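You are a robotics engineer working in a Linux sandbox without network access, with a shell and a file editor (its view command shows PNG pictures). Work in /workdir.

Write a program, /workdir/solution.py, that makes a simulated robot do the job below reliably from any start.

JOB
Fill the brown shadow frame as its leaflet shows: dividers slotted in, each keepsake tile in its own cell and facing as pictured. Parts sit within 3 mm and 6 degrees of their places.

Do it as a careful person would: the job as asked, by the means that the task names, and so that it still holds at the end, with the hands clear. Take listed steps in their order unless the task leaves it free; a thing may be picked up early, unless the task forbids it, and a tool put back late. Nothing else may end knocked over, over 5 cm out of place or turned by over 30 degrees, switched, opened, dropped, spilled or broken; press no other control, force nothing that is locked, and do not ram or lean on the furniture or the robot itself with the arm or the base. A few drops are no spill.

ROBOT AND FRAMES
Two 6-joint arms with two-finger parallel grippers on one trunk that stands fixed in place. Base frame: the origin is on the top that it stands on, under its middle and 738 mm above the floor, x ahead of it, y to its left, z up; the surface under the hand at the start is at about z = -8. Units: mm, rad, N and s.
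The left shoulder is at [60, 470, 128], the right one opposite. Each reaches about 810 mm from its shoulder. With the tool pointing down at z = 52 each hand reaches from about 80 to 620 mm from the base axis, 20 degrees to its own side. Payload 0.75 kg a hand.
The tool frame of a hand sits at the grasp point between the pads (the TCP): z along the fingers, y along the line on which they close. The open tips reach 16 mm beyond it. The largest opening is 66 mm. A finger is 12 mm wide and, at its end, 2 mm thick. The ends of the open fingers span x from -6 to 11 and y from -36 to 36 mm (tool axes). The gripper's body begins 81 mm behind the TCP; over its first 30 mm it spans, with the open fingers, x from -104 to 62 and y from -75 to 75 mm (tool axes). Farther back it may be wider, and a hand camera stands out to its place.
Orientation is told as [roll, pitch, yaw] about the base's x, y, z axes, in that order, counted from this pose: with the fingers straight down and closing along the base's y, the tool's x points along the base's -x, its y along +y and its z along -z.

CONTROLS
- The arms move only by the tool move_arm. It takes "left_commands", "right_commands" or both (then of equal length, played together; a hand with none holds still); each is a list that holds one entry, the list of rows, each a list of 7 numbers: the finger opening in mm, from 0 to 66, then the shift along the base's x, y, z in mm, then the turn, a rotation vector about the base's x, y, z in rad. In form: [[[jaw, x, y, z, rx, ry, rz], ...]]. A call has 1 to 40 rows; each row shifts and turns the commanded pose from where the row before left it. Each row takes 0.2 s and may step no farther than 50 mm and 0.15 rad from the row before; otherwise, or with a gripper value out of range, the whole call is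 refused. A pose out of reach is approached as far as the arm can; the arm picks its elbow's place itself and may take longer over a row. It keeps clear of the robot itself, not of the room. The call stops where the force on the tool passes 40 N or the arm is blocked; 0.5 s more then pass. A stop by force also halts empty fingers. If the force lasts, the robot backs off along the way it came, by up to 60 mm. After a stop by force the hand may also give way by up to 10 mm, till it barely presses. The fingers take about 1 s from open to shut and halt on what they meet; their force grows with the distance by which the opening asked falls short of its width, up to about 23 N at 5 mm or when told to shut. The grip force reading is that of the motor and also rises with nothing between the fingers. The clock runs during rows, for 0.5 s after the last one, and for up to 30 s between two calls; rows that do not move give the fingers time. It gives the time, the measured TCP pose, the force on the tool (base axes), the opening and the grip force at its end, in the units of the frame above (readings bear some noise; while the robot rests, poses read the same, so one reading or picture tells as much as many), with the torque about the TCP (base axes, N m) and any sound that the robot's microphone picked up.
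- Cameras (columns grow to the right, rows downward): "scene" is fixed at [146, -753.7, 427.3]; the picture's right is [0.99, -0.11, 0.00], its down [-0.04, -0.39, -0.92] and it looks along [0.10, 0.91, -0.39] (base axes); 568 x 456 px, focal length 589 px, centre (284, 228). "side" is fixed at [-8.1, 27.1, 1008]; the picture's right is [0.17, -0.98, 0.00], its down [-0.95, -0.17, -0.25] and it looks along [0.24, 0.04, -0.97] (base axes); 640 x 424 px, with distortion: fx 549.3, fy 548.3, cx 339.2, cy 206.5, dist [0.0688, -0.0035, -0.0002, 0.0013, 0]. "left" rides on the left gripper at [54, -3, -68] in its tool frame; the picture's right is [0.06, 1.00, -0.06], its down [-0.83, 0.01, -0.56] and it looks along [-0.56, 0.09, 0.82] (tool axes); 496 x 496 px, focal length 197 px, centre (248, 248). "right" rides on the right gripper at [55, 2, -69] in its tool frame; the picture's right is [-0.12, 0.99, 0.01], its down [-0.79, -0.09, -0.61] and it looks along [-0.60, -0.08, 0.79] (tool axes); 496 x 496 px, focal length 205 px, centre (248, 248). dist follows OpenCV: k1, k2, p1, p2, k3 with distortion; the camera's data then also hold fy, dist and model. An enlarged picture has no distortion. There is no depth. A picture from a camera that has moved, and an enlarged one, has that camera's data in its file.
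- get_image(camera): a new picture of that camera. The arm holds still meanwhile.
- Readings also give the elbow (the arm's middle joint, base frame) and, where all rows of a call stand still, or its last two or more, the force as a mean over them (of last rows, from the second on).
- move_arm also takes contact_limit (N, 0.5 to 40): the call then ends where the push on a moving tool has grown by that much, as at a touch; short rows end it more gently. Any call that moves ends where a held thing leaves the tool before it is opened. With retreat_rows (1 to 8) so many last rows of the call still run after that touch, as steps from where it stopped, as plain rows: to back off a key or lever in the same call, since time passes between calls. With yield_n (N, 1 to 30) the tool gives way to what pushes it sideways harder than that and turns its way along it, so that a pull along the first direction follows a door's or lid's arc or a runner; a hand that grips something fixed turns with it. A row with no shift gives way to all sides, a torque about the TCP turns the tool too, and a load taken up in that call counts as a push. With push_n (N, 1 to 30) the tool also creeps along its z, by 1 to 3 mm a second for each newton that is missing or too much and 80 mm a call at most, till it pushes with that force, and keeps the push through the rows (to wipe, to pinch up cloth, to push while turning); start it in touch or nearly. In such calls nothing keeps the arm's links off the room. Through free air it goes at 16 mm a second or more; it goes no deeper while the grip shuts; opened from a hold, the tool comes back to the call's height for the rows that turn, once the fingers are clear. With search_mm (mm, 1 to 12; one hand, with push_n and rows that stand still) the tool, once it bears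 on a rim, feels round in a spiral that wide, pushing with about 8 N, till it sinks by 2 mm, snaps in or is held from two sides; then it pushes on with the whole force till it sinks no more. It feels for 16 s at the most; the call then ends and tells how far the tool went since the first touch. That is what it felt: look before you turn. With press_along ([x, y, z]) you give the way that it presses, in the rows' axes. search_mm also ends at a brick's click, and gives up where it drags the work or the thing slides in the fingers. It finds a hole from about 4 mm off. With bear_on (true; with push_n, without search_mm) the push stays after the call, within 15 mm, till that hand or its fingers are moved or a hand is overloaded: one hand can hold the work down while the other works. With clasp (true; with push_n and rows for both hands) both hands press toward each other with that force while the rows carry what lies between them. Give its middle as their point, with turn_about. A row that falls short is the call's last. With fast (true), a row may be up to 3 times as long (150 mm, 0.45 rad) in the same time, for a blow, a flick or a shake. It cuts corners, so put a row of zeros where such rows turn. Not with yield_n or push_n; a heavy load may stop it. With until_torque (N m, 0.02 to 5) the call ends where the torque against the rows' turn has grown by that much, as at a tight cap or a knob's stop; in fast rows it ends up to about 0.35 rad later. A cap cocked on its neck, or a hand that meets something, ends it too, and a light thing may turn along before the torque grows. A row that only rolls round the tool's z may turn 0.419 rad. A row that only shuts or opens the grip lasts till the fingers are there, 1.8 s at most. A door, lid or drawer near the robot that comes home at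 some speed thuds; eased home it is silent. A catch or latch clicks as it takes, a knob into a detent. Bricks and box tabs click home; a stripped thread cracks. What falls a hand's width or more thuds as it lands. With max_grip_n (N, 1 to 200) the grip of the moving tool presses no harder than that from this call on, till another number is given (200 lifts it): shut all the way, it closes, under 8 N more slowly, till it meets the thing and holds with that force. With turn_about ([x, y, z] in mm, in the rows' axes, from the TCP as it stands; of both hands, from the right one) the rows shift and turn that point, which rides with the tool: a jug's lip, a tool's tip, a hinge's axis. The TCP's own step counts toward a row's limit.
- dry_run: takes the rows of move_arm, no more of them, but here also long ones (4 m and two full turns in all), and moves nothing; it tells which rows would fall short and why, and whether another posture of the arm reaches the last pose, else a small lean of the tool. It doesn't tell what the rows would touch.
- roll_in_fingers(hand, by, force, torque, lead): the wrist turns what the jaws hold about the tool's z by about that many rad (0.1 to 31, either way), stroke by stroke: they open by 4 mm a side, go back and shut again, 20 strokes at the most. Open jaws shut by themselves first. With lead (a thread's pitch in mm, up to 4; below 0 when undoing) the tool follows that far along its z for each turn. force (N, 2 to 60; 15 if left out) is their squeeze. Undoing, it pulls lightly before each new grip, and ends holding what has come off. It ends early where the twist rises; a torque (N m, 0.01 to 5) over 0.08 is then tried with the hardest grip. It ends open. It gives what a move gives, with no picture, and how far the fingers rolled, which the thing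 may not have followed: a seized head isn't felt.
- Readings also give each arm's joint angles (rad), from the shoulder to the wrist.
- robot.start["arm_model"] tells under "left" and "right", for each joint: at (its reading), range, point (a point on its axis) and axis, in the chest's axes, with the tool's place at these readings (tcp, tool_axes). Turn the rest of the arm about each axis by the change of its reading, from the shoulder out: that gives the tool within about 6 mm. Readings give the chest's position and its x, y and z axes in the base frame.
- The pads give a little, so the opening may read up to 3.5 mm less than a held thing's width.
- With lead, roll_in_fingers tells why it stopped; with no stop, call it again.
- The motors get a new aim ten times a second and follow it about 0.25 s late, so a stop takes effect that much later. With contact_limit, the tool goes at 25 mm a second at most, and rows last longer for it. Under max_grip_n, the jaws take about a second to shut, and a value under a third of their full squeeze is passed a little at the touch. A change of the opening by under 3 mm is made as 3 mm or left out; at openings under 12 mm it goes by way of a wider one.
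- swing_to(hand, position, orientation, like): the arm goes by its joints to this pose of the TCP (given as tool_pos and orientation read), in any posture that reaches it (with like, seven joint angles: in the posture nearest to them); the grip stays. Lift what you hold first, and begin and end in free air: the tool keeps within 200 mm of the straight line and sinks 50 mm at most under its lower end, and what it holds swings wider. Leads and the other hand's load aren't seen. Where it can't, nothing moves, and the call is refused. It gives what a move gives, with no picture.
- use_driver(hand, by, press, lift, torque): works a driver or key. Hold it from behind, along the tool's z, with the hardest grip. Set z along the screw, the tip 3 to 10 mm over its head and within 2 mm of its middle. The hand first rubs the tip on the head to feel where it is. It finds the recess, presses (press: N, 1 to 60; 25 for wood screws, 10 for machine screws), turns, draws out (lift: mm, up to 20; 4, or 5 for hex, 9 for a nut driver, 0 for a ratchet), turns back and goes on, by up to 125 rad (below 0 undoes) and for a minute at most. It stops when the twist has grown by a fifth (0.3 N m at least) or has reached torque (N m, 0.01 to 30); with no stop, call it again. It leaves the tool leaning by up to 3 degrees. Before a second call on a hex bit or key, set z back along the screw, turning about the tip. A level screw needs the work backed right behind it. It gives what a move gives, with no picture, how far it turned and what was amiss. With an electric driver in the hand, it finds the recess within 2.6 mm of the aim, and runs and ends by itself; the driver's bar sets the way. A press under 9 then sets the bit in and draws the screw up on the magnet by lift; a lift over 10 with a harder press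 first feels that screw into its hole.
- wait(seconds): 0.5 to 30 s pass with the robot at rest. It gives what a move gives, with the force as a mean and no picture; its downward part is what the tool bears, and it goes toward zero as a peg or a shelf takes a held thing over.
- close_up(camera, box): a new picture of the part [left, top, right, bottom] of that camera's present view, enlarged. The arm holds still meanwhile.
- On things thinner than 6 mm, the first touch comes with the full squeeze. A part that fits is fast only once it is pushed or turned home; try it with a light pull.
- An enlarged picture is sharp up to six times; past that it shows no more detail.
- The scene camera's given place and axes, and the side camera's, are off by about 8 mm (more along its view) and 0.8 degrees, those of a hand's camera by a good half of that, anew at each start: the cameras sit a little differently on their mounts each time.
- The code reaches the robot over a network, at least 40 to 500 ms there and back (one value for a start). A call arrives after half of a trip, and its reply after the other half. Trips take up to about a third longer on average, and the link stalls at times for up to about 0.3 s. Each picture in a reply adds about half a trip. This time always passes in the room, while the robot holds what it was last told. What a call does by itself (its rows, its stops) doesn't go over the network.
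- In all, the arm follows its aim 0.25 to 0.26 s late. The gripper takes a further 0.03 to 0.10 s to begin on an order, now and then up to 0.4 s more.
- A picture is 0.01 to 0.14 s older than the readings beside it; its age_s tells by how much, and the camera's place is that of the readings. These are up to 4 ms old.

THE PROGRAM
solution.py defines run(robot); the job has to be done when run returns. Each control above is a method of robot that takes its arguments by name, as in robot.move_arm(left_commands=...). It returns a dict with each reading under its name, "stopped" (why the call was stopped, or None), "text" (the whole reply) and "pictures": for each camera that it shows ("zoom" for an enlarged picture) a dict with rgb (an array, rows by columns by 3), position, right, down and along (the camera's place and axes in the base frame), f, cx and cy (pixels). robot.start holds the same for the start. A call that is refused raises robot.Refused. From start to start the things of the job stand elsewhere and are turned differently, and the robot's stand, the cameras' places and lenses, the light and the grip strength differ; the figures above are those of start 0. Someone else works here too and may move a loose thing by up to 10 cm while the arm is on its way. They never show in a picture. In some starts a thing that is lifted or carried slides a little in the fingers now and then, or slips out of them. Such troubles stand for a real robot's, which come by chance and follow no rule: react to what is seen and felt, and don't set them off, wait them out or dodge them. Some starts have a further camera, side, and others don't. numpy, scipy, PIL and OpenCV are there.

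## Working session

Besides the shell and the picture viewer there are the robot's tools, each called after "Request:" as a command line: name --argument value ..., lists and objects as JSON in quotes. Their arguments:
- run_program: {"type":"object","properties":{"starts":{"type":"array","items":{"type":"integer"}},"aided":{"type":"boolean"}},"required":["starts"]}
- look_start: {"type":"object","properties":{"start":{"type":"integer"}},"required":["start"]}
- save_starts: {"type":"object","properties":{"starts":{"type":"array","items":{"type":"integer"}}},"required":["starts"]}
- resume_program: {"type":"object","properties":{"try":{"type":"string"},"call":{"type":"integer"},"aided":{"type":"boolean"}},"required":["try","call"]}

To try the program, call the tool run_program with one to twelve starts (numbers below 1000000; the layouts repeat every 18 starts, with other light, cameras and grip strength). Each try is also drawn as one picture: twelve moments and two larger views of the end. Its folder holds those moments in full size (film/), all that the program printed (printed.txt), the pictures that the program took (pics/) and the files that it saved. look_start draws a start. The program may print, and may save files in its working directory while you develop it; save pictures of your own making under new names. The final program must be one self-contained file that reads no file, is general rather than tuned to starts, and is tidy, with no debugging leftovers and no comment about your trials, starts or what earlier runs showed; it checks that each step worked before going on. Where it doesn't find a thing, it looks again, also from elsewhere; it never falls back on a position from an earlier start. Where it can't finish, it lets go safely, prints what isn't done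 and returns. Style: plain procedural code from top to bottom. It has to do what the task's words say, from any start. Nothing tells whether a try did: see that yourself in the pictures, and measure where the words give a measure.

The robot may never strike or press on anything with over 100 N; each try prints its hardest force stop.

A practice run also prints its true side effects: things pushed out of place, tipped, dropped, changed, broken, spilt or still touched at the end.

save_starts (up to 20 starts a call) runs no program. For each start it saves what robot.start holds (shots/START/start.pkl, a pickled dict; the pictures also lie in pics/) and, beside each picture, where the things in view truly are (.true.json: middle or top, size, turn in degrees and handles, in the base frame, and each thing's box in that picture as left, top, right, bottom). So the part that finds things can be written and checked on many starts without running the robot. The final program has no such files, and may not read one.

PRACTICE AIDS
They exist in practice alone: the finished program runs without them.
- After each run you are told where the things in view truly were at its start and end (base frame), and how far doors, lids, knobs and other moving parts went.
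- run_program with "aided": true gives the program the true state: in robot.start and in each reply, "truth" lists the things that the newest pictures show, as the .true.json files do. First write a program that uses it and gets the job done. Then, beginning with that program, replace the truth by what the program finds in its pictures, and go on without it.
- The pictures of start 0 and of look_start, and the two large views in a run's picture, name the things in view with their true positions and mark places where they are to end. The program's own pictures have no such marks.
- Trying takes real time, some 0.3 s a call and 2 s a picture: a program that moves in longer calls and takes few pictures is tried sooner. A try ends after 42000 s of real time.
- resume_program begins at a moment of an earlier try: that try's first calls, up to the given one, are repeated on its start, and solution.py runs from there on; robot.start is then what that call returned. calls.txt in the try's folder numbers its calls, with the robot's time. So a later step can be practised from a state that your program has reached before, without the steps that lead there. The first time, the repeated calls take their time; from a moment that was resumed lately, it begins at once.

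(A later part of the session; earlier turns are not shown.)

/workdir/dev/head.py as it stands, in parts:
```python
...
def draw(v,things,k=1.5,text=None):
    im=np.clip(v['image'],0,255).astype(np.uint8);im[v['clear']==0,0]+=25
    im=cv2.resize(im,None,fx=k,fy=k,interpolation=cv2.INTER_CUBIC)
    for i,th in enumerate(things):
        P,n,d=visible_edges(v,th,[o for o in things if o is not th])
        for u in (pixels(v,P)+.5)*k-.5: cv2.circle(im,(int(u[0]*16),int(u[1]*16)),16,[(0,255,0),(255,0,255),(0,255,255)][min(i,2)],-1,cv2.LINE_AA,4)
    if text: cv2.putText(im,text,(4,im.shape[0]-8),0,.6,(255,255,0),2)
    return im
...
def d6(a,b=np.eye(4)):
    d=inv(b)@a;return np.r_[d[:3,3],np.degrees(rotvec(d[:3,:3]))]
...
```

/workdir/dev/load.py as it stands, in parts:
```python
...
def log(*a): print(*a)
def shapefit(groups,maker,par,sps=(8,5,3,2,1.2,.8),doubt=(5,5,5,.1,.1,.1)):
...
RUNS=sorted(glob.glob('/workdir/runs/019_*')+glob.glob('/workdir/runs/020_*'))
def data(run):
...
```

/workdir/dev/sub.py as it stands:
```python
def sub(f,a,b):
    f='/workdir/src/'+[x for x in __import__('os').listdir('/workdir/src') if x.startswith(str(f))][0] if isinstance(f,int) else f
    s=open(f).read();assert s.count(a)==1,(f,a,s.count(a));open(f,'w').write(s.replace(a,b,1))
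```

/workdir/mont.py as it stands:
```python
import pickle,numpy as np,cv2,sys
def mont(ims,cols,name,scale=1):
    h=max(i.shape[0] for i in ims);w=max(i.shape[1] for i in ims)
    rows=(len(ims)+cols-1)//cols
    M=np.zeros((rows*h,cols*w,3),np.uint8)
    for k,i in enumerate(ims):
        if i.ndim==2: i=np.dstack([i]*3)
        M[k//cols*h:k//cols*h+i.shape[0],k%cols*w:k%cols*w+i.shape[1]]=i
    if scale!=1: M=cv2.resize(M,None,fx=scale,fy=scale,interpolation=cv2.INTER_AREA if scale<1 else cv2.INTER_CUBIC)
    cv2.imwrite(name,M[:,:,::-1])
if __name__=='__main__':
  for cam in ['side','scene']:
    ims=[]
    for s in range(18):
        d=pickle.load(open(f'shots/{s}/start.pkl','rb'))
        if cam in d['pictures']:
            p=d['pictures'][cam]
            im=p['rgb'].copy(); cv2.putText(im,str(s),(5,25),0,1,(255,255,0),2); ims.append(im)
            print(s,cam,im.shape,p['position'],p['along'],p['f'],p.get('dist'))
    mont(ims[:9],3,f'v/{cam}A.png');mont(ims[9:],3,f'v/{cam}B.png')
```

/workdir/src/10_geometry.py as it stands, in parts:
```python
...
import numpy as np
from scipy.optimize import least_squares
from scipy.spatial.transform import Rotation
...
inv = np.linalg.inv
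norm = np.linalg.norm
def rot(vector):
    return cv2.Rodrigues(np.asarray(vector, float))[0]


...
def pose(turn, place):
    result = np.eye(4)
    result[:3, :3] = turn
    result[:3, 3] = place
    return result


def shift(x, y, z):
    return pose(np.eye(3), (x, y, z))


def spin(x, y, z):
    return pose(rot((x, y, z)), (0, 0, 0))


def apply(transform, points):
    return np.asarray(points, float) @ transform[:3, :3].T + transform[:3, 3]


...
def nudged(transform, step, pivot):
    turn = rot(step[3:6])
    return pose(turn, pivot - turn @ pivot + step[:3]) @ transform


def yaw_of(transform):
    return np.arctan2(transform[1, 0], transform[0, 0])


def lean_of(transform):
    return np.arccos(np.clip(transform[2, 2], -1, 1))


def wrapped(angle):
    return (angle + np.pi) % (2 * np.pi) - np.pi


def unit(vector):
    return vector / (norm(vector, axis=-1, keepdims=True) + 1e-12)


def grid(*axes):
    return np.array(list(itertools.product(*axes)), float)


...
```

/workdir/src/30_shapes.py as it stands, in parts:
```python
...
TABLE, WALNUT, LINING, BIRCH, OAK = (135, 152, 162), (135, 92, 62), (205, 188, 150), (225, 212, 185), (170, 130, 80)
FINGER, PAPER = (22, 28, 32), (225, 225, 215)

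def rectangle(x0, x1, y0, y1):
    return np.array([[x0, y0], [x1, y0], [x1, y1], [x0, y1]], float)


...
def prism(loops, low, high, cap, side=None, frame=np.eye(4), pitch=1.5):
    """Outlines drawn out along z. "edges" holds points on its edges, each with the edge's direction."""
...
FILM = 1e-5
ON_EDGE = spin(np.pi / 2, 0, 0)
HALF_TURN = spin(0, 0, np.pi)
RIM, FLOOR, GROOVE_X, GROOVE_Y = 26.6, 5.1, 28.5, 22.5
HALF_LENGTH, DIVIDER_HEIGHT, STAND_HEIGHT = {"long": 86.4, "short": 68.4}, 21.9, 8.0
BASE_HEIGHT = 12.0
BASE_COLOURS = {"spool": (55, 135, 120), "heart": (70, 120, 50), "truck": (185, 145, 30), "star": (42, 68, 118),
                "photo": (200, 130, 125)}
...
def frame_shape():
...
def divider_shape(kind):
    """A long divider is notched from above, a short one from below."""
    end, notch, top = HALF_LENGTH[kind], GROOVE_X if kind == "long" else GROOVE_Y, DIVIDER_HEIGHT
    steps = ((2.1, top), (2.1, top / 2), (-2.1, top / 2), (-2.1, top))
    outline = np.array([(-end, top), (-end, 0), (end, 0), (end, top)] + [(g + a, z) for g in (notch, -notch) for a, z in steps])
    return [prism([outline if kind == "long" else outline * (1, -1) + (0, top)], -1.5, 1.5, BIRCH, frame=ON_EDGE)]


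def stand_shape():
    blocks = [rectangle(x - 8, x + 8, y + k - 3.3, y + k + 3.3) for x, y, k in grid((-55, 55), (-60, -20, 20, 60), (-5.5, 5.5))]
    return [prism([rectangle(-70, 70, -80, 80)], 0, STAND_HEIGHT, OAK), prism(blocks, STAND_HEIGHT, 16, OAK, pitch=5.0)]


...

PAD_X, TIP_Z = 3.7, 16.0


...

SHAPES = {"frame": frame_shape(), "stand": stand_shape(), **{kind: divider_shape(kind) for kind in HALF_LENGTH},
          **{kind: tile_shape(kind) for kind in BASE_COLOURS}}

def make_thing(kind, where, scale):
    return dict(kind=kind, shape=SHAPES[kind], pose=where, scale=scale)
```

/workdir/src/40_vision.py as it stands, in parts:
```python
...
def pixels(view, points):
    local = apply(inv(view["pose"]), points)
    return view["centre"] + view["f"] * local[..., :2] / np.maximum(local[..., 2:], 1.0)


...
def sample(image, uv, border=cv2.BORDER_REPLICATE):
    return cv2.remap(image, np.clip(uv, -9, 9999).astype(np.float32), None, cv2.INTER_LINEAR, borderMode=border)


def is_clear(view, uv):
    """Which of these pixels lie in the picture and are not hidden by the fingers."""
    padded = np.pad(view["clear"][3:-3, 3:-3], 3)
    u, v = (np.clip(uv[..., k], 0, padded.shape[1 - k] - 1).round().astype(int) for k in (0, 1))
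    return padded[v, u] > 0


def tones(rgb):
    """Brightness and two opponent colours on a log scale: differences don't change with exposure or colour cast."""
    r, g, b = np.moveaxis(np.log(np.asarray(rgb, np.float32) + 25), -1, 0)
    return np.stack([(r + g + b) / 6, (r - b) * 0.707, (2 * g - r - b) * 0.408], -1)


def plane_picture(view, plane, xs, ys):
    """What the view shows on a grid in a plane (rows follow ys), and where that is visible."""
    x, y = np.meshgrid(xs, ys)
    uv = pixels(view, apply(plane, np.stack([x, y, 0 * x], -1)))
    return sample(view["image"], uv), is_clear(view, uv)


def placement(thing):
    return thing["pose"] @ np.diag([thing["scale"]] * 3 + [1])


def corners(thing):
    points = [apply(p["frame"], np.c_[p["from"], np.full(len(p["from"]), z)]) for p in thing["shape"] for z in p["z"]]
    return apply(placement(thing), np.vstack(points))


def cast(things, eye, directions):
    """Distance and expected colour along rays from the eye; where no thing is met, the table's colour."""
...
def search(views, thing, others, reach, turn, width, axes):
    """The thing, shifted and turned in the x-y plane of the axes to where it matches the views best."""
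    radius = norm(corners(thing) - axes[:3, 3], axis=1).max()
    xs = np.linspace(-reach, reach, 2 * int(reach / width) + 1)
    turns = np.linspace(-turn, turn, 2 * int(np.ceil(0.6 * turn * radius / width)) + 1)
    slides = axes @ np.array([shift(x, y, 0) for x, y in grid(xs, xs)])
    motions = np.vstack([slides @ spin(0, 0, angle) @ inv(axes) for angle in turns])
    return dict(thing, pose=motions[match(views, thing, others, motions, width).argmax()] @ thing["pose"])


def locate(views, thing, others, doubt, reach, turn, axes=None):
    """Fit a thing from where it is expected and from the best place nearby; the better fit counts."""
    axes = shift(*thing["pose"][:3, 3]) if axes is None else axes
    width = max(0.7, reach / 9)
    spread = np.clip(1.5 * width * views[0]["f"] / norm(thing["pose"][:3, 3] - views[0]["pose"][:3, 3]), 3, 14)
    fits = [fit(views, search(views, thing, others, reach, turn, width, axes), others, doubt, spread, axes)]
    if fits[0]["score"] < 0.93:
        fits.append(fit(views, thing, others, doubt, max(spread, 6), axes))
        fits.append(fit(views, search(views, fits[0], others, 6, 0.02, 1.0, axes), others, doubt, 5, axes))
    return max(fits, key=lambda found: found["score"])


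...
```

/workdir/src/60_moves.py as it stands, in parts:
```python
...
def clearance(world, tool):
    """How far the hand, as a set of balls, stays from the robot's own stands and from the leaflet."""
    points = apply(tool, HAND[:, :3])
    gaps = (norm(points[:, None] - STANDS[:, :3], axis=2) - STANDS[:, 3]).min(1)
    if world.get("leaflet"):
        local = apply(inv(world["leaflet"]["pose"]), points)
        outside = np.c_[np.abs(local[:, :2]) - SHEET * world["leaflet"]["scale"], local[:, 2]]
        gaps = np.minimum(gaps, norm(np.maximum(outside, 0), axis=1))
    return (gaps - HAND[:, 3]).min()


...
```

View /workdir/v/m.png

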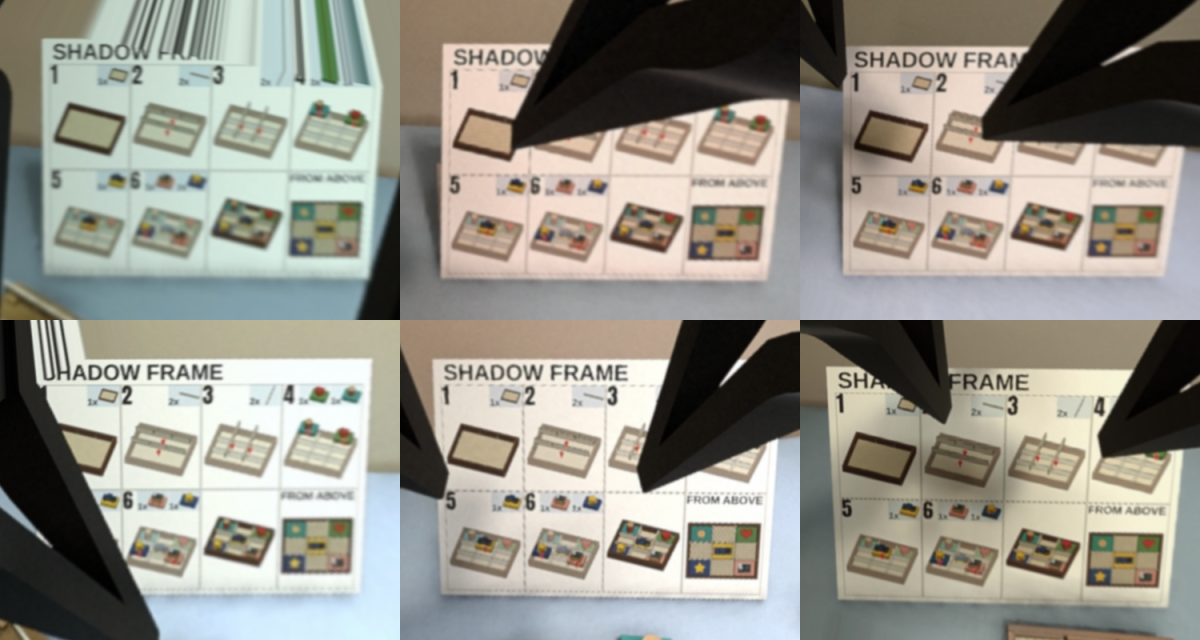

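```bash
cd /workdir && cat > dev/b4.py <<'E'
exec(open('/workdir/dev/load.py').read())
def mk(w,h,lean,px,py,pw,ph):
    F=spin(lean/100,0,0)
    return [prism([rectangle(-w,w,0,h)],-FILM,0,PAPER,frame=F,pitch=6.),prism([rectangle(px-pw,px+pw,py-ph,py+ph)],0,FILM,WALNUT,frame=F,pitch=3.)]
G=[]
for run in RUNS:
    arms,fr,V,T,lv=data(run)
    L=T['leaflet'][0];k=L['size'][0]/403
    B=pose(rot((0,0,np.radians(L['yaw']))),L['centre'])@shift(0,-90*k,0);B[2,3]=fr['pose'][2,3]
    th=dict(shape=mk(201.5,293,100,155,60,44,35),pose=B,scale=k)
    G.append((V['survey'],th,[]))
p=shapefit(G,mk,dict(w=201.5,h=293,lean=100,px=155,py=60,pw=44,ph=35),sps=(5,5,4,3,2,1.2,1),doubt=(10,10,.5,.001,.001,.1))
for (vs,th,_),run in zip(G,RUNS):
    L=data(run)[3]['leaflet'][0];print(apply(inv(placement(th)),L['centre']))
E
python3 dev/b4.py
```

```text
[0.72 0.77 0.72 0.7  0.7  0.79 0.54 0.79 0.71] {'w': 202.13, 'h': 278.81, 'lean': 104.01, 'px': 145.18, 'py': 60.82, 'pw': 43.5, 'ph': 35.05}
[ -7.98  90.26 123.45]
[ -4.42  92.27 123.75]
[ -6.47  88.98 122.45]
[  2.17  88.2  122.17]
[ -2.38  91.29 120.18]
[ -3.    96.09 122.86]
[  2.01  92.77 123.45]
[ -5.38  88.91 121.95]
[ -5.11  99.71 119.86]
```

```bash
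cd /workdir && python3 - <<'E'
exec(open('dev/sub.py').read())
sub(30,'''PAD_X, TIP_Z = 3.7, 16.0
''','''SHEET, SHEET_HALF = spin(np.pi / 3, 0, 0) @ shift(0, 146, 0), np.array([202.0, 146.0])
PLAN, PLAN_SCALE = SHEET @ shift(146, -85, 0), 0.475


def plan_shape():
    """The leaflet's picture of the filled frame from above, in the frame's own size."""
    return [prism([rectangle(-91.85, 91.85, -73.87, 73.87)], -FILM, 0, (85, 50, 38)),
            prism([rectangle(-83.5, 83.5, -65.5, 65.5)], 0, FILM, (135, 130, 110))]


def leaflet_shape(top):
    """The leaning sheet, up to a height on it, with the dark patch of the plan."""
    (x, y), patch = SHEET_HALF, rectangle(-91.85, 91.85, -73.87, 73.87) * PLAN_SCALE
    return [prism([rectangle(-x, x, -y, top)], -FILM, 0, PAPER, frame=SHEET, pitch=6.0),
            prism([patch], 0, FILM, (115, 100, 85), frame=PLAN, pitch=3.0)]


PAD_X, TIP_Z = 3.7, 16.0
''')
sub(30,'''SHAPES = {"frame": frame_shape(), "stand": stand_shape(), **{kind: divider_shape(kind) for kind in HALF_LENGTH},
''','''SHAPES = {"frame": frame_shape(), "stand": stand_shape(), "plan": plan_shape(), "leaflet": leaflet_shape(SHEET_HALF[1]),
          "leaflet foot": leaflet_shape(-35), **{kind: divider_shape(kind) for kind in HALF_LENGTH},
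''')
sub(30,'''    return dict(kind=kind, shape=SHAPES[kind], pose=where, scale=scale)
''','''    return dict(kind=kind, shape=SHAPES[kind], pose=where, scale=scale)


def backdrop(where, colour):
    """A wide plain surface."""
    return dict(shape=[prism([rectangle(-400, 400, -400, 400)], -0.2, -0.1, colour, pitch=400)], pose=where, scale=1.0)
''')
sub(60,'''        local = apply(inv(world["leaflet"]["pose"]), points)
        outside = np.c_[np.abs(local[:, :2]) - SHEET * world["leaflet"]["scale"], local[:, 2]]''','''        local = apply(inv(world["leaflet"]["pose"] @ SHEET), points)
        outside = np.c_[np.abs(local[:, :2]) - SHEET_HALF - 12, local[:, 2]]''')
E
cat > src/45_scanning.py <<'E'
# ---------------------------------------------------------------- scanning pictures for things


def likeness_map(picture, clear, pattern):
    """How much each part of a picture looks like a pattern, from -1 to 1; faint and hidden parts count for less."""
    tone, pattern = tones(picture), tones(pattern)
    tone[~clear] = np.median(tone[clear], axis=0) if clear.any() else 0
    tone, pattern = tone - tone.mean((0, 1)), pattern - pattern.mean((0, 1))
    strength = cv2.matchTemplate(tone, pattern, cv2.TM_CCORR) / np.sum(pattern ** 2)
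    return cv2.matchTemplate(tone, pattern, cv2.TM_CCOEFF_NORMED) * np.clip(2 * np.abs(strength), 0, 1)


def scan(view, thing, others, reach, turns, pitch):
    """Copies of a thing, shifted and turned over the table to wherever the view looks like it."""
    eye, middle, found = view["pose"][:3, 3], corners(thing).mean(0), []
    blur = 0.4 * pitch * view["f"] / norm(middle - eye)
    view = dict(view, image=cv2.GaussianBlur(view["image"], (0, 0), blur))
    for turn in turns:
        turned = dict(thing, pose=nudged(thing["pose"], np.r_[0, 0, 0, 0, 0, turn], middle))
        plane = shift(*middle) @ spin(0, 0, yaw_of(turned["pose"]))
        ways = corners(turned) - eye
        outline = apply(inv(plane), eye + ways * (middle[2] - eye[2]) / ways[:, 2:])
        half, extra = (np.abs(outline[:, :2]).max(0) / pitch).astype(int) + 3, int(reach / pitch)
        xs, ys = (np.arange(-n, n + 1) * pitch for n in half)
        points = apply(plane, grid(ys, xs, (0,))[:, (1, 0, 2)])
        pattern = cast([turned] + others, eye, unit(points - eye))[1].reshape(len(ys), len(xs), 3)
        picture, clear = plane_picture(view, plane, *(np.arange(-n, n + 1) * pitch for n in half + extra))
        likeness = likeness_map(picture, clear, cv2.GaussianBlur(pattern, (0, 0), 0.7))
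        for row, column in np.argwhere((likeness > 0.35) & (likeness == cv2.dilate(likeness, np.ones((7, 21))))):
            step = plane[:3, :3] @ (column - extra, row - extra, 0) * pitch
            found.append(dict(turned, pose=shift(*step) @ turned["pose"], likeness=float(likeness[row, column])))
    return found


def distinct(things):
    """The likeliest of each group of things that lie in much the same place, best first."""
    kept = []
    for thing in sorted(things, key=lambda thing: -thing["likeness"]):
        offsets = [(thing["pose"] - other["pose"])[:3, 3] @ rot((0, 0, yaw_of(other["pose"]))) for other in kept]
        room = (70, 9) if thing["kind"] in HALF_LENGTH else (30, 30)
        if len(kept) < 12 and all(np.any(np.abs(offset[:2]) > room) for offset in offsets):
            kept.append(thing)
    return kept


def spot(views, thing, places, turns, pitch):
    """Scan round each of these places in the two views that show it best."""
    found, spread = [], norm(np.ptp(corners(thing), axis=0)) / 4 + 40
    for x, y in places:
        placed = dict(thing, pose=pose(thing["pose"][:3, :3], (x, y, thing["pose"][2, 3])))
        area = placed["pose"][:3, 3] + spread * grid(*[np.linspace(-1, 1, 5)] * 2, (0,))
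        shares = [is_clear(view, pixels(view, area)).mean() - norm(area[12] - view["pose"][:3, 3]) / 2000 for view in views]
        for k in np.argsort(shares)[-2:]:
            found += scan(views[k], placed, [], 100, turns, pitch) if shares[k] > -0.1 else []
    return distinct(found)
E
cat > dev/b5.py <<'E'
exec(open('/workdir/dev/load.py').read())
PL=grid(np.linspace(50,490,4),np.linspace(-370,370,6))
for run in RUNS[int(sys.argv[1])::2]:
    arms,fr,V,T,lv=data(run);z=fr['pose'][2,3];print(run[-8:])
    for kind in ['frame','stand','leaflet foot']+list(BASE_COLOURS):
        t0=time.time()
        vs=V['survey'] if kind!='frame' else [lv(v['n'],False) for v in V['survey']]
        pitch=2.5 if kind in BASE_COLOURS else 7
        turns=np.arange(12)*np.pi/12;pl=PL
        if kind=='leaflet foot': turns=np.linspace(-2.3,-.8,13);pl=grid((330,470),np.linspace(-220,370,5))
        c=spot(vs,make_thing(kind,shift(0,0,z),fr['scale'] if kind not in('frame','leaflet foot') else 1),pl,turns,pitch)
        t=T.get(kind.split()[0],[dict(centre=[130,250,0],yaw=-108)])[0]
        print('  ',kind,np.round([x['likeness'] for x in c[:3]],2),(c[0]['pose'][:2,3]-t['centre'][:2]).round(),round(np.degrees(wrapped(2*(yaw_of(c[0]['pose'])-np.radians(t['yaw'])))/2)),round(time.time()-t0,1),end=';')
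    print()
E
export OMP_NUM_THREADS=1; python3 dev/b5.py 0 > v/o0.txt 2>&1 & python3 dev/b5.py 1 > v/o1.txt 2>&1; wait; cat v/o0.txt v/o1.txt
```

```text
9_start0
   frame [0.73 0.47 0.37] [-13.  27.] -10 2.7;   stand [0.87 0.51 0.44] [ 5. -4.] 2 2.4;   leaflet foot [0.46 0.46 0.45] [-182.  240.] -57 1.7;   spool [0.91 0.68 0.62] [ 7. -6.] -2 4.0;   heart [0.87 0.45 0.44] [ 5. -4.] 4 3.8;   truck [0.83 0.44 0.43] [ 4. -1.] -7 4.2;   star [0.94 0.68 0.54] [ 5. -5.] -2 3.8;   photo [0.8  0.61 0.6 ] [ 0. -6.] 9 4.0;
9_start6
   frame [0.6  0.47 0.39] [23. 33.] -4 2.7;   stand [0.8  0.47 0.36] [ 7. -7.] -2 2.3;   leaflet foot [0.54 0.53 0.49] [-54. -27.] -8 1.7;   spool [0.8  0.65 0.51] [ 3. -4.] -22 3.8;   heart [0.9  0.45 0.41] [ 6. -3.] -4 3.6;   truck [0.89 0.45] [ 5. -6.] -3 4.0;   star [0.79 0.66 0.61] [ 2. -2.] 31 3.7;   photo [0.8  0.6  0.52] [ 2. -4.] 0 3.6;
_start14
   frame [0.74 0.59 0.58] [10.  0.] 5 2.8;   stand [0.78 0.36] [3. 4.] 3 2.7;   leaflet foot [0.54 0.52 0.48] [-91.   7.] 0 1.7;   spool [0.92 0.63 0.51] [ 0. -1.] 10 4.6;   heart [0.92 0.47 0.46] [-1. -1.] -1 4.2;   truck [0.91 0.49 0.37] [ 2. -2.] -2 4.6;   star [0.9  0.67 0.54] [-4. -2.] 13 4.0;   photo [0.87 0.66 0.57] [-2. -1.] 5 4.2;
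0_start2
   frame [0.89 0.47 0.39] [-7.  0.] -3 2.8;   stand [0.8  0.5  0.43] [-0. -3.] 8 2.4;   leaflet foot [0.49 0.45 0.43] [-88. -20.] 2 1.7;   spool [0.93 0.66 0.65] [1. 1.] -3 4.2;   heart [0.88 0.36] [ 2. -1.] -7 3.9;   truck [0.95 0.45 0.37] [1. 2.] 1 4.3;   star [0.95 0.64 0.6 ] [1. 0.] 4 3.9;   photo [0.76 0.61 0.6 ] [ 1. -1.] -4 4.2;
0_start8
   frame [0.77 0.5 ] [19. 29.] -8 3.0;   stand [0.83 0.53 0.49] [-3.  1.] -2 2.4;   leaflet foot [0.49 0.46 0.43] [-122.  -22.] 8 1.8;   spool [0.92 0.69 0.64] [-12.  -5.] 3 4.5;   heart [0.94 0.54 0.4 ] [-7.  1.] 0 4.3;   truck [0.92] [-9. -4.] 0 4.7;   star [0.84 0.66 0.56] [-11.  -3.] 4 4.1;   photo [0.78 0.69 0.62] [-9. -1.] -4 4.3;
9_start4
   frame [0.61 0.58 0.57] [-62. 220.] -40 3.0;   stand [0.77 0.46 0.38] [-0. -1.] -2 2.5;   leaflet foot [0.52 0.49 0.46] [-77. -12.] -4 1.8;   spool [0.86 0.62 0.57] [-3. -2.] 1 4.2;   heart [0.95] [-2. -1.] -1 3.8;   truck [0.9 0.4] [-0. -3.] -8 4.1;   star [0.88 0.57 0.48] [-3. -3.] 23 3.7;   photo [0.87 0.68 0.59] [-3. -4.] -1 4.0;
_start11
   frame [0.83 0.53 0.45] [ -1. -30.] 6 2.9;   stand [0.88 0.63 0.49] [ 3. -0.] -3 2.5;   leaflet foot [0.56 0.53 0.45] [-43.   8.] -16 1.8;   spool [0.9  0.7  0.62] [4. 2.] -2 4.5;   heart [0.92 0.43 0.42] [6. 1.] -2 4.2;   truck [0.89 0.5  0.48] [4. 2.] -4 4.4;   star [0.91 0.72 0.6 ] [6. 1.] 3 4.0;   photo [0.88 0.61 0.61] [3. 0.] -4 4.3;
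_start16
   frame [0.82 0.45 0.45] [ 8. 15.] 3 2.9;   stand [0.85] [-1. -6.] 2 2.3;   leaflet foot [0.44 0.41 0.4 ] [-89. -25.] 1 1.8;   spool [0.87 0.68 0.65] [-5. -4.] -2 4.2;   heart [0.92 0.5 ] [-4. -3.] 3 3.9;   truck [0.91 0.38] [-6. -4.] -2 4.2;   star [0.91 0.6  0.55] [-2. -2.] 2 3.9;   photo [0.74 0.67 0.53] [-5. -2.] 5 4.1;
0_start7
   frame [0.74 0.7  0.43] [-32.  11.] 5 2.8;   stand [0.81] [ 9. -5.] 5 2.3;   leaflet foot [0.53 0.49 0.4 ] [-81. -41.] 1 1.8;   spool [0.91 0.65 0.65] [ 5. -5.] 1 4.4;   heart [0.92 0.57 0.42] [ 5. -3.] 6 4.1;   truck [0.94 0.4 ] [ 7. -4.] -2 4.5;   star [0.9  0.69 0.52] [ 5. -1.] -10 4.2;   photo [0.77 0.71 0.58] [ 9. -8.] 6 4.3;
```

```bash
cd /workdir && python3 - <<'E'
exec(open('dev/sub.py').read())
sub(30,'''    """The leaning sheet, up to a height on it, with the dark patch of the plan."""
    (x, y), patch = SHEET_HALF, rectangle(-91.85, 91.85, -73.87, 73.87) * PLAN_SCALE
    return [prism([rectangle(-x, x, -y, top)], -FILM, 0, PAPER, frame=SHEET, pitch=6.0),
            prism([patch], 0, FILM, (115, 100, 85), frame=PLAN, pitch=3.0)]
''','''    """The leaning sheet, up to a height on it, with its last row of drawings as patches; the last one is the plan."""
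    (x, y), drawing = SHEET_HALF, np.array([(-42, -15), (22, -36), (44, 12), (-22, 36)])
    return [prism([rectangle(-x, x, -y, top)], -FILM, 0, PAPER, frame=SHEET, pitch=6.0),
            prism([drawing - (292, 0), drawing - (195, 0)], 0, FILM, (165, 150, 130), frame=PLAN, pitch=9.0),
            prism([drawing - (97, 0), rectangle(-43.5, 43.5, -35, 35)], 0, FILM, (115, 100, 80), frame=PLAN, pitch=3.0)]
''')
sub(30,"FINGER, PAPER = (22, 28, 32), (225, 225, 215)","FINGER, PAPER = (22, 28, 32), (230, 230, 220)")
sub(10,"from scipy.optimize import least_squares","from scipy.optimize import least_squares, linear_sum_assignment")
E
cat > src/65_finding.py <<'E'
# ---------------------------------------------------------------- finding the things

ON_TABLE = (4, 4, 1.5, 0.006, 0.006, 0.06)
CELL = np.array([57.1, 45.1])
TABLE_PLACES = grid(np.linspace(50, 490, 4), np.linspace(-370, 370, 6))
TWELVE_TURNS = np.arange(12) * np.pi / 12


def tile_top(kind):
    """A grid of points on a tile as seen from straight above, and their colours."""
    eye = np.array([0, 0, 1e5])
    ways = unit(grid(np.arange(-24, 24.1, 0.5), np.arange(-18, 18.1, 0.5), (0,)) - eye)
    depth, colour = cast([make_thing(kind, np.eye(4), 1.0)], eye, ways)
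    return (eye + ways * depth[:, None]).reshape(97, 73, 3), colour.reshape(97, 73, 3)


def same_way(first, second):
    """Above 0 where two pictures of a tile face the same way, below 0 where one is turned round."""
    a, b = (tones(picture) - tones(picture[::-1, ::-1]) for picture in (first, second))
    return float(unit(a.ravel()) @ unit(b.ravel()))


def read_plan(view, plan):
    """Each tile's place in the frame and its picture, in the leaflet's order: row by row from the top."""
    def drawn(points):
        return sample(view["image"], pixels(view, apply(placement(plan), points * (1, 1, 0))))

    paper = np.median(drawn(grid(range(-80, 81, 8), (-82, 82), (0,))[None])[0], axis=0)
    seats = [shift(*(CELL * (i, j)), FLOOR) for j in (1, 0, -1) for i in (1, 0, -1)]
    costs, readings = np.zeros((len(seats), len(BASE_COLOURS))), {}
    for (row, seat), (column, kind) in itertools.product(enumerate(seats), enumerate(BASE_COLOURS)):
        points, colours = tile_top(kind)
        seat = seat @ HALF_TURN if same_way(drawn(apply(seat, points)), colours) < -0.1 else seat
        picture = drawn(apply(seat, points)) * PAPER / paper
        costs[row, column] = norm(tones(picture) - tones(colours), axis=2).mean()
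        readings[row, column] = kind, dict(seat=seat, picture=picture)
    chosen = linear_sum_assignment(costs)
    log("plan", costs[chosen], np.sort(costs, 0)[1], [(readings[k][0], round(yaw_of(readings[k][1]["seat"])), round(same_way(readings[k][1]["picture"], tile_top(readings[k][0])[1]), 2), int(k[0])) for k in zip(*chosen)])  # DEV
    return dict(readings[key] for key in zip(*chosen)) if costs[chosen].max() < 0.45 else None
E
cat > dev/b6.py <<'E'
exec(open('/workdir/dev/load.py').read())
for run in RUNS[int(sys.argv[1])::2]:
    arms,fr,V,T,lv=data(run);z=fr['pose'][2,3];print(run[-8:]);t0=time.time();vs=V['survey']
    c=spot(vs,make_thing('leaflet foot',shift(0,0,z),1),grid((330,470),np.linspace(-220,370,5)),np.linspace(-2.3,-.8,16),7)
    t=T['leaflet'][0];B=pose(rot((0,0,np.radians(t['yaw']))),t['centre'])@shift(0,-92,-122)
    F=[locate(vs,make_thing('leaflet',x['pose'],1.),[],(15,15,2,.01,.01,.1),45,.1) for x in c[:4]]
    print('  ',[(round(x['likeness'],2),round(f['score'],2),int(norm(d6(f['pose'],B)[:2]))) for x,f in zip(c,F)],round(time.time()-t0))
    L=max(F,key=lambda f:f['score']);plan=make_thing('plan',L['pose']@PLAN,PLAN_SCALE);v=V['leaflet'][0]
    p=locate([v],plan,[backdrop(plan['pose'],PAPER)],(15,15,15,.1,.1,.1),25,.06,plan['pose']);print('  ',round(p['score'],2),d6(p['pose'],plan['pose']))
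    P=read_plan(v,p)
    for kind in BASE_COLOURS:
        t=T[kind][0];v=V[kind][0];tr=pose(rot((0,0,np.radians(t['yaw']))),t['centre'][:2]+[z])
        c=distinct(scan(v,make_thing(kind,shift(*tr[:3,3]),fr['scale']),[],30,np.arange(24)*np.pi/24,1.5))[0]
        o=[]
        for h in(np.eye(4),HALF_TURN):
            f=locate([v],dict(c,pose=c['pose']@h),[],ON_TABLE,5,.15)
            o.append((abs(round(d6(f['pose'],tr)[5])),round(f['score'],2),round(same_way(sample(v['image'],pixels(v,apply(placement(f),tile_top(kind)[0]))),P[kind]['picture']),2)))
        print('  ',kind,round(c['likeness'],2),*sorted(o),end=';')
    print()
E
export OMP_NUM_THREADS=1; python3 dev/b6.py 0 > v/o0.txt 2>&1 & python3 dev/b6.py 1 > v/o1.txt 2>&1; wait; cat v/o0.txt v/o1.txt
```

```text
9_start0
   [(0.48, 0.57, 7), (0.42, 0.12, 339), (0.4, 0.11, 333), (0.4, 0.04, 293)] 5
   0.59 [ 1.11  2.1  14.77 -0.23  0.74 -0.36]
plan [0.37 0.26 0.11 0.51 0.46] [0.56 0.51 0.69 0.46 0.27] [('heart', 0, 0.18, 0), ('photo', 0, 0.0, 1), ('spool', 0, 0.0, 2), ('truck', 0, 0.22, 4), ('star', 3, 0.27, 8)]
Traceback (most recent call last):
  File "/workdir/dev/b6.py", line 17, in <module>
    o.append((abs(round(d6(f['pose'],tr)[5])),round(f['score'],2),round(same_way(sample(v['image'],pixels(v,apply(placement(f),tile_top(kind)[0]))),P[kind]['picture']),2)))
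                                                                                                                                                    ~^^^^^^
TypeError: 'NoneType' object is not subscriptable
9_start4
   [(0.62, 0.65, 3), (0.41, 0.3, 55), (0.4, 0.65, 3)] 5
   0.0 [-0.15 -1.86 -2.79  1.71  0.96 -0.3 ]
plan [0.17 0.08 0.17 0.19 0.21] [0.5  0.51 0.65 0.44 0.25] [('heart', 0, 0.89, 0), ('spool', 0, 0.0, 2), ('truck', 0, 0.69, 4), ('photo', 0, 0.0, 6), ('star', 0, 0.67, 8)]
   spool 0.95 (0, 1.0, 0.06) (180, 1.0, -0.06);   heart 0.94 (1, 0.98, 0.74) (179, 0.65, -0.77);   truck 0.91 (0, 0.9, 0.07) (180, 0.8, -0.07);   star 0.83 (35, 0.06, -0.5) (143, 0.34, 0.53);   photo 0.69 (0, 0.96, 0.63) (180, 0.96, -0.63);
_start11
   [(0.73, 0.57, 7), (0.49, 0.57, 7), (0.45, 0.57, 7), (0.44, 0.24, 91)] 7
   0.0 [-1.26 -1.31 -3.97  1.51  0.89 -0.33]
plan [0.16 0.12 0.15 0.15 0.23] [0.55 0.5  0.67 0.42 0.25] [('heart', 0, 0.88, 0), ('spool', 0, 0.0, 2), ('truck', 0, 0.73, 4), ('photo', 0, 0.0, 6), ('star', 0, 0.77, 8)]
   spool 0.94 (0, 0.86, 0.23) (180, 0.86, -0.23);   heart 0.94 (0, 0.91, 0.57) (180, 0.64, -0.76);   truck 0.9 (1, 0.77, 0.11) (179, 0.7, -0.11);   star 0.95 (0, 0.91, 0.2) (180, 0.56, -0.32);   photo 0.76 (1, 0.94, 0.44) (179, 0.94, -0.44);
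_start16
   [(0.45, 0.63, 1)] 3
   0.0 [ 0.81 -0.16 -2.25  1.26  0.56 -0.63]
plan [0.12 0.09 0.18 0.15 0.2 ] [0.5  0.5  0.67 0.47 0.24] [('heart', 0, 0.93, 0), ('spool', 0, 0.0, 2), ('truck', 0, 0.76, 4), ('photo', 0, 0.0, 6), ('star', 0, 0.81, 8)]
   spool 0.94 (0, 0.93, 0.39) (180, 0.93, -0.39);   heart 0.94 (1, 0.98, 0.59) (179, 0.69, -0.78);   truck 0.93 (0, 0.79, 0.32) (180, 0.67, -0.31);   star 0.93 (0, 0.9, 0.31) (180, 0.54, -0.38);   photo 0.81 (1, 0.89, 0.43) (179, 0.89, -0.43);
0_start7
   [(0.51, 0.57, 8)] 3
   0.92 [ 0.43  2.05  5.2   1.45 -0.03  0.17]
plan [0.15 0.1  0.2  0.16 0.17] [0.47 0.52 0.66 0.45 0.25] [('heart', 0, 0.93, 0), ('spool', 0, 0.0, 2), ('truck', 0, 0.79, 4), ('photo', 0, 0.0, 6), ('star', 0, 0.89, 8)]
   spool 0.94 (0, 0.88, -0.26) (180, 0.88, 0.26);   heart 0.94 (0, 0.97, 0.49) (180, 0.67, -0.72);   truck 0.95 (0, 0.69, 0.23) (180, 0.64, -0.23);   star 0.85 (39, 0.11, -0.26) (144, 0.4, 0.51);   photo 0.79 (0, 0.85, 0.54) (180, 0.85, -0.54);
```

```bash
cd /workdir && python3 - <<'E'
exec(open('dev/sub.py').read())
sub(65,'''def same_way(first, second):
    """Above 0 where two pictures of a tile face the same way, below 0 where one is turned round."""
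    a, b = (tones(picture) - tones(picture[::-1, ::-1]) for picture in (first, second))
    return float(unit(a.ravel()) @ unit(b.ravel()))
''','''def same_way(first, second, points):
    """Above 0 where the keepsake faces the same way in two pictures of a tile's top, below 0 where it is turned round."""
    keepsake = np.maximum(points, points[::-1, ::-1])[..., 2] > BASE_HEIGHT + 1
    inner = cv2.erode(keepsake.astype(np.uint8), np.ones((7, 7))) > 0
    a, b = (cv2.GaussianBlur(tones(picture) - tones(picture[::-1, ::-1]), (0, 0), 2) for picture in (first, second))
    return float(unit(a[inner].ravel()) @ unit(b[inner].ravel()))
''')
sub(65,"same_way(drawn(apply(seat, points)), colours)","same_way(drawn(apply(seat, points)), colours, points)")
sub(65,'''    log("plan", costs[chosen], np.sort(costs, 0)[1], [(readings[k][0], round(yaw_of(readings[k][1]["seat"])), round(same_way(readings[k][1]["picture"], tile_top(readings[k][0])[1]), 2), int(k[0])) for k in zip(*chosen)])  # DEV''','''    log("plan", costs[chosen], *[f"{readings[k][0]}{k[0]}/{yaw_of(readings[k][1]['seat']):.0f}" for k in zip(*chosen)])  # DEV''')
sub('dev/b6.py',"backdrop(plan['pose'],PAPER)","backdrop(plan['pose']@shift(0,0,-80),PAPER)")
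sub('dev/b6.py',"np.arange(24)*np.pi/24","np.arange(36)*np.pi/18")
sub('dev/b6.py',"P[kind]['picture'])","P[kind]['picture'],tile_top(kind)[0])")
sub('dev/b6.py',"for kind in BASE_COLOURS:","for kind in ('truck','star','photo'):")
E
export OMP_NUM_THREADS=1; python3 dev/b6.py 0 > v/o0.txt 2>&1 & python3 dev/b6.py 1 > v/o1.txt 2>&1; wait; cat v/o0.txt v/o1.txt
```

```text
9_start0
   [(0.48, 0.57, 7), (0.42, 0.12, 339), (0.4, 0.11, 333), (0.4, 0.04, 293)] 5
   0.92 [-0.75 -1.36  0.29 -0.46  0.75 -0.37]
plan [0.15 0.07 0.17 0.18 0.2 ] heart0/0 spool2/0 truck4/0 photo6/0 star8/0
   truck 0.89 (1, 0.82, 0.39) (179, 0.75, -0.4);   star 0.92 (1, 0.94, 0.74) (179, 0.59, -0.9);   photo 0.51 (0, 0.92, 0.72) (180, 0.92, -0.72);
9_start6
   [(0.54, 0.57, 7)] 3
   0.92 [ 0.11  1.24  2.57  0.02  0.3  -0.69]
plan [0.12 0.07 0.14 0.15 0.18] heart0/0 spool2/0 truck4/0 photo6/0 star8/0
   truck 0.9 (0, 0.88, 0.27) (180, 0.76, -0.29);   star 0.94 (1, 0.89, 0.88) (179, 0.55, -0.93);   photo 0.69 (0, 0.93, 0.33) (180, 0.93, -0.33);
_start14
   [(0.63, 0.54, 4), (0.42, 0.54, 5), (0.42, 0.54, 5), (0.39, 0.09, 275)] 7
   0.84 [ 1.2  -0.22  2.3   0.35 -0.97  0.4 ]
plan [0.18 0.13 0.21 0.15 0.19] heart0/0 spool2/0 truck4/0 photo6/0 star8/0
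   truck 0.95 (0, 0.86, 0.87) (180, 0.68, -0.87);   star 0.94 (1, 0.93, 0.73) (179, 0.62, -0.94);   photo 0.78 (0, 0.99, 0.92) (180, 0.99, -0.92);
0_start2
   [(0.49, 0.42, 1), (0.39, 0.42, 1), (0.38, 0.1, 339), (0.36, 0.09, 235)] 6
   0.92 [ 0.23  1.14  3.23 -0.46  1.03 -1.05]
plan [0.17 0.08 0.15 0.19 0.2 ] heart0/0 spool2/0 truck4/0 photo6/0 star8/0
   truck 0.95 (0, 0.76, 0.79) (180, 0.68, -0.83);   star 0.96 (0, 0.95, 0.89) (180, 0.65, -0.91);   photo 0.75 (0, 0.94, 0.83) (180, 0.94, -0.83);
0_start8
   [(0.7, 0.57, 3), (0.45, 0.57, 3), (0.42, 0.07, 218), (0.39, 0.11, 358)] 7
   0.97 [  1.6   -4.46 -12.14  -2.83  -0.18   0.06]
plan [0.13 0.09 0.15 0.14 0.17] heart0/0 spool2/0 truck4/0 photo6/0 star8/0
   truck 0.95 (1, 0.77, 0.89) (179, 0.71, -0.9);   star 0.93 (1, 0.94, 0.42) (180, 0.64, -0.92);   photo 0.8 (1, 0.97, 0.88) (179, 0.97, -0.88);
9_start4
   [(0.62, 0.65, 3), (0.41, 0.3, 55), (0.4, 0.65, 3)] 5
   0.93 [ 0.15 -2.94 -5.98 -0.9   0.21 -0.04]
plan [0.16 0.07 0.16 0.18 0.17] heart0/0 spool2/0 truck4/0 photo6/0 star8/0
   truck 0.88 (0, 0.91, 0.34) (180, 0.8, -0.35);   star 0.91 (1, 0.93, 0.79) (179, 0.66, -0.87);   photo 0.64 (0, 0.96, 0.83) (180, 0.96, -0.83);
_start11
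   [(0.73, 0.57, 7), (0.49, 0.57, 7), (0.45, 0.57, 7), (0.44, 0.24, 91)] 7
   0.94 [-1.13 -2.31 -6.85 -1.01 -0.   -0.18]
plan [0.16 0.11 0.15 0.14 0.21] heart0/0 spool2/0 truck4/0 photo6/0 star8/0
   truck 0.91 (1, 0.77, 0.68) (179, 0.7, -0.68);   star 0.94 (0, 0.91, 0.68) (180, 0.57, -0.93);   photo 0.76 (1, 0.94, 0.89) (179, 0.94, -0.89);
_start16
   [(0.45, 0.63, 1)] 3
   0.91 [ 0.93 -0.95 -4.57 -0.42  0.38 -0.6 ]
plan [0.12 0.09 0.18 0.15 0.19] heart0/0 spool2/0 truck4/0 photo6/0 star8/0
   truck 0.95 (0, 0.79, 0.68) (180, 0.67, -0.69);   star 0.93 (0, 0.9, 0.73) (180, 0.54, -0.84);   photo 0.82 (1, 0.89, 0.9) (179, 0.89, -0.9);
0_start7
   [(0.51, 0.57, 8)] 3
   0.92 [ 0.43  2.05  5.2   1.45 -0.03  0.17]
plan [0.15 0.1  0.2  0.16 0.17] heart0/0 spool2/0 truck4/0 photo6/0 star8/0
   truck 0.95 (0, 0.69, 0.86) (180, 0.64, -0.86);   star 0.97 (0, 0.92, 0.3) (180, 0.61, -0.89);   photo 0.79 (0, 0.85, 0.92) (180, 0.85, -0.92);
```

```bash
cd /workdir && python3 - <<'E'
exec(open('dev/sub.py').read())
sub(40,'''    xs = np.linspace(-reach, reach, 2 * int(reach / width) + 1)
''','''    xs, ys = (np.linspace(-far, far, 2 * int(far / width) + 1) for far in np.broadcast_to(reach, 2))
''')
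sub(40,"for x, y in grid(xs, xs)])","for x, y in grid(xs, ys)])")
sub(40,"width = max(0.7, reach / 9)","width = max(0.7, np.min(reach) / 9)")
sub(45,"(likeness > 0.35)","(likeness > 0.28)")
sub(45,'''        if len(kept) < 12 and all(np.any(np.abs(offset[:2]) > room) for offset in offsets):
            kept.append(thing)
''','''        if all(np.any(np.abs(offset[:2]) > room) for offset in offsets):
            kept.append(thing)
        if len(kept) == count:
            break
''')
sub(45,"def distinct(things):","def distinct(things, count):")
sub(45,"    return distinct(found)","    return distinct(found, 4)")
E
cat >> src/65_finding.py <<'E'


def dividers_in(world, views, place):
    """The loose dividers that two views show round a place: upright on the stand or the table, or lying flat."""
    scale, table, stand = world["scale"], world["table"], world["stand"]
    fixed, on_stand, found = [stand, world["frame"]], shift(*place[:2], table + STAND_HEIGHT * scale), []
    postures = [(on_stand, [backdrop(on_stand, OAK)], 90, 1.5, 7), (shift(*place[:2], table), [], 90, 1.5, 4),
                (shift(*place[:2], table + 1.5) @ ON_EDGE, [], 36, 3.0, 3)]
    for where, ground, turns, pitch, count in postures:
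        probe = make_thing("short", where, scale)
        seen = [thing for view in views for thing in scan(view, probe, ground, 135, np.arange(turns) * np.pi / turns, pitch)]
        for thing, kind in itertools.product(distinct(seen, count), HALF_LENGTH):
            over_stand = np.all(np.abs(apply(inv(placement(stand)), thing["pose"][:3, 3])[:2]) < (70, 80))
            if lean_of(where) > 1:
                poses = [thing["pose"], thing["pose"] @ shift(0, 0, DIVIDER_HEIGHT * scale) @ spin(np.pi, 0, 0)]
            else:
                poses = [thing["pose"]] * int(over_stand == bool(ground))
            for start in poses:
                axes = shift(*start[:3, 3]) @ spin(0, 0, yaw_of(start))
                found.append(dict(locate(views, make_thing(kind, start, scale), fixed, (6, 4, 3, 0.03, 0.01, 0.05), (28, 3), 0.02, axes), likeness=thing["likeness"]))
    return found
E
cat > dev/b7.py <<'E'
exec(open('/workdir/dev/load.py').read())
for run in RUNS[int(sys.argv[1])::2]:
    arms,fr,V,T,lv=data(run);z=fr['pose'][2,3];t0=time.time();vs=V['stand']
    t=T.get('stand',[dict(centre=[130,250,0],yaw=-108)])[0]
    st=locate(vs,make_thing('stand',pose(rot((0,0,np.radians(t['yaw']))),t['centre'][:2]+[z]),fr['scale']),[],ON_TABLE,15,.15)
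    w=dict(scale=fr['scale'],table=z,stand=st,frame=fr)
    F=dividers_in(w,vs,st['pose'][:3,3]);print(run[-8:],round(st['score'],2),round(time.time()-t0))
    off=st['pose'][:3,3]-(t['centre'][:2]+[z])
    for f in sorted(F,key=lambda f:-f['score'])[:12]:
        c=corners(f);c=(c.min(0)+c.max(0))/2-off
        D=T['long']+T['short'];i=np.argmin([norm(c[:2]-d['centre'][:2]) for d in D])
        print(f"{f['kind'][0]}{i} {f['likeness']:.2f} {f['score']:.2f}/{f['count']}",((c-D[i]['centre'])@rot((0,0,np.radians(D[i]['yaw'])))).round().astype(int)[:2],'F'*int(lean_of(f['pose'])>1),end='; ')
    print()
E
export OMP_NUM_THREADS=1; python3 dev/b7.py 0 > v/o0.txt 2>&1 & python3 dev/b7.py 1 > v/o1.txt 2>&1; wait; cat v/o0.txt v/o1.txt
```

```text
9_start0 0.7 12
s3 0.44 0.75/395 [0 1] ; s0 0.38 0.67/422 [-18   0] ; l0 0.38 0.66/776 [ 0 -1] ; s2 0.38 0.65/596 [0 0] ; l2 0.38 0.60/626 [19  2] ; l3 0.44 0.56/501 [-19   2] ; l3 0.58 0.35/304 [ -16 -103] F; s3 0.58 0.34/251 [ -20 -103] F; l3 0.58 0.31/305 [ -17 -102] F; s3 0.58 0.31/307 [ -2 -92] F; l1 0.43 0.30/172 [55 19] F; l0 0.58 0.26/162 [ 24 -23] F; 
9_start6 0.85 13
l0 0.52 0.97/578 [0 0] F; s3 0.49 0.93/363 [1 0] ; s2 0.48 0.89/315 [1 0] ; s0 0.52 0.87/361 [-49   0] F; l0 0.52 0.83/613 [ 0 -1] F; l1 0.45 0.83/611 [0 0] ; s0 0.52 0.79/504 [-18   0] F; s1 0.45 0.77/492 [-18   0] ; l3 0.49 0.66/519 [17  0] ; l2 0.48 0.57/622 [2 0] ; l1 0.48 0.40/67 [-37  39] F; l1 0.48 0.35/130 [-36  42] F; 
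_start14 0.8 14
s0 0.45 0.96/26 [ 21 -46] F; s3 0.48 0.80/366 [0 1] ; s2 0.38 0.77/515 [0 0] ; l0 0.44 0.72/504 [1 1] ; s0 0.44 0.68/393 [20  0] ; l3 0.48 0.55/660 [19  0] ; l2 0.38 0.55/682 [18  0] ; l3 0.45 0.35/527 [ -9 -22] ; s0 0.43 0.32/19 [ 34 -24] F; l0 0.37 0.31/712 [-43   8] ; s0 0.43 0.27/30 [ 33 -26] F; s0 0.45 0.26/265 [ 22 -59] ; 
0_start2 0.79 13
s1 0.54 0.76/582 [-19   1] ; l1 0.54 0.76/726 [-1  1] ; s3 0.57 0.74/370 [ 1 -1] ; s2 0.59 0.65/411 [ 3 -1] ; l3 0.57 0.53/483 [8 0] ; l2 0.59 0.50/517 [ 7 -1] ; s0 0.41 0.39/74 [-4  5] F; s0 0.41 0.35/74 [-5  5] F; s3 0.41 0.33/578 [ 11 -18] ; l0 0.41 0.33/520 [35  9] F; l3 0.41 0.30/730 [  9 -18] ; l0 0.41 0.29/523 [40  9] F; 
0_start8 0.8 13
s3 0.44 0.94/334 [0 0] ; l1 0.38 0.76/739 [-1 -1] ; s2 0.44 0.70/568 [1 0] ; s3 0.48 0.70/299 [ 3 -8] ; s1 0.38 0.69/578 [-19   0] ; l3 0.44 0.67/431 [17  0] ; l2 0.44 0.50/753 [15  0] ; l3 0.48 0.47/420 [21 -8] ; l3 0.72 0.41/381 [-94 -55] F; s3 0.72 0.40/375 [-77 -57] F; l3 0.72 0.37/395 [-94 -54] F; s3 0.72 0.37/377 [-77 -58] F; 
9_start4 0.77 13
s0 0.53 0.79/605 [-20   1] F; s0 0.53 0.76/616 [-20   0] F; l0 0.53 0.76/663 [-15   0] F; s2 0.43 0.75/387 [0 0] ; l0 0.53 0.72/679 [-13   0] F; l1 0.47 0.67/776 [0 0] ; s1 0.47 0.67/412 [-19   0] ; s3 0.50 0.61/385 [18 -1] ; l3 0.50 0.55/496 [-21   0] ; l2 0.43 0.54/504 [19 -1] ; s2 0.46 0.52/31 [-63  38] F; l2 0.46 0.49/182 [-63  37] F; 
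_start11 0.89 14
s2 0.35 1.00/4 [63 10] F; s3 0.40 0.88/318 [-1  1] ; l0 0.38 0.85/484 [-1  0] ; l1 0.37 0.78/701 [-1  0] ; s1 0.37 0.73/478 [-20   2] ; s2 0.40 0.72/591 [-1 -1] ; s0 0.38 0.69/400 [-12   0] ; l3 0.28 0.63/304 [-11 115] F; l3 0.40 0.63/423 [-20   1] ; l3 0.28 0.61/308 [-11 115] F; s3 0.28 0.58/262 [-15 111] F; l1 0.35 0.57/54 [54 29] F; 
_start16 0.77 13
l0 0.45 0.75/540 [-1  1] ; l1 0.40 0.75/779 [-1  0] ; s3 0.44 0.70/398 [-1  0] ; s0 0.45 0.69/418 [16  1] ; s1 0.40 0.67/619 [-18   1] ; s2 0.43 0.67/587 [1 0] ; l3 0.44 0.59/712 [12  1] ; l2 0.43 0.48/752 [18  0] ; l1 0.42 0.33/55 [48  0] F; l1 0.42 0.32/57 [48  0] F; s2 0.29 0.30/601 [67 18] ; l0 0.42 0.30/137 [ 7 12] F; 
0_start7 0.82 14
s2 0.38 1.00/9 [-61   8] F; s2 0.37 1.00/5 [59  9] F; s2 0.37 1.00/8 [58  9] F; s3 0.34 0.91/323 [0 0] ; s2 0.30 0.89/440 [0 0] ; l1 0.30 0.88/624 [ 0 -1] ; s1 0.30 0.81/479 [-19  -1] ; l0 0.45 0.75/702 [0 0] ; s0 0.45 0.68/557 [-5 -1] ; l3 0.34 0.66/425 [18  0] ; l2 0.30 0.64/585 [18  1] ; l0 0.52 0.36/142 [ -8 -21] F; 
```

```bash
cd /workdir && cat > dev/b8.py <<'E'
exec(open('/workdir/dev/load.py').read())
ims=[]
for run in [r for r in RUNS if r.split('start')[1] in('0','14','2','4')]:
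    arms,fr,V,T,lv=data(run)
    ims+=[draw(v,[],.8,run[-7:]) for v in V['stand']]
mont(ims,4,'v/m.png')
E
python3 dev/b8.py
```

```text
(no output)
```

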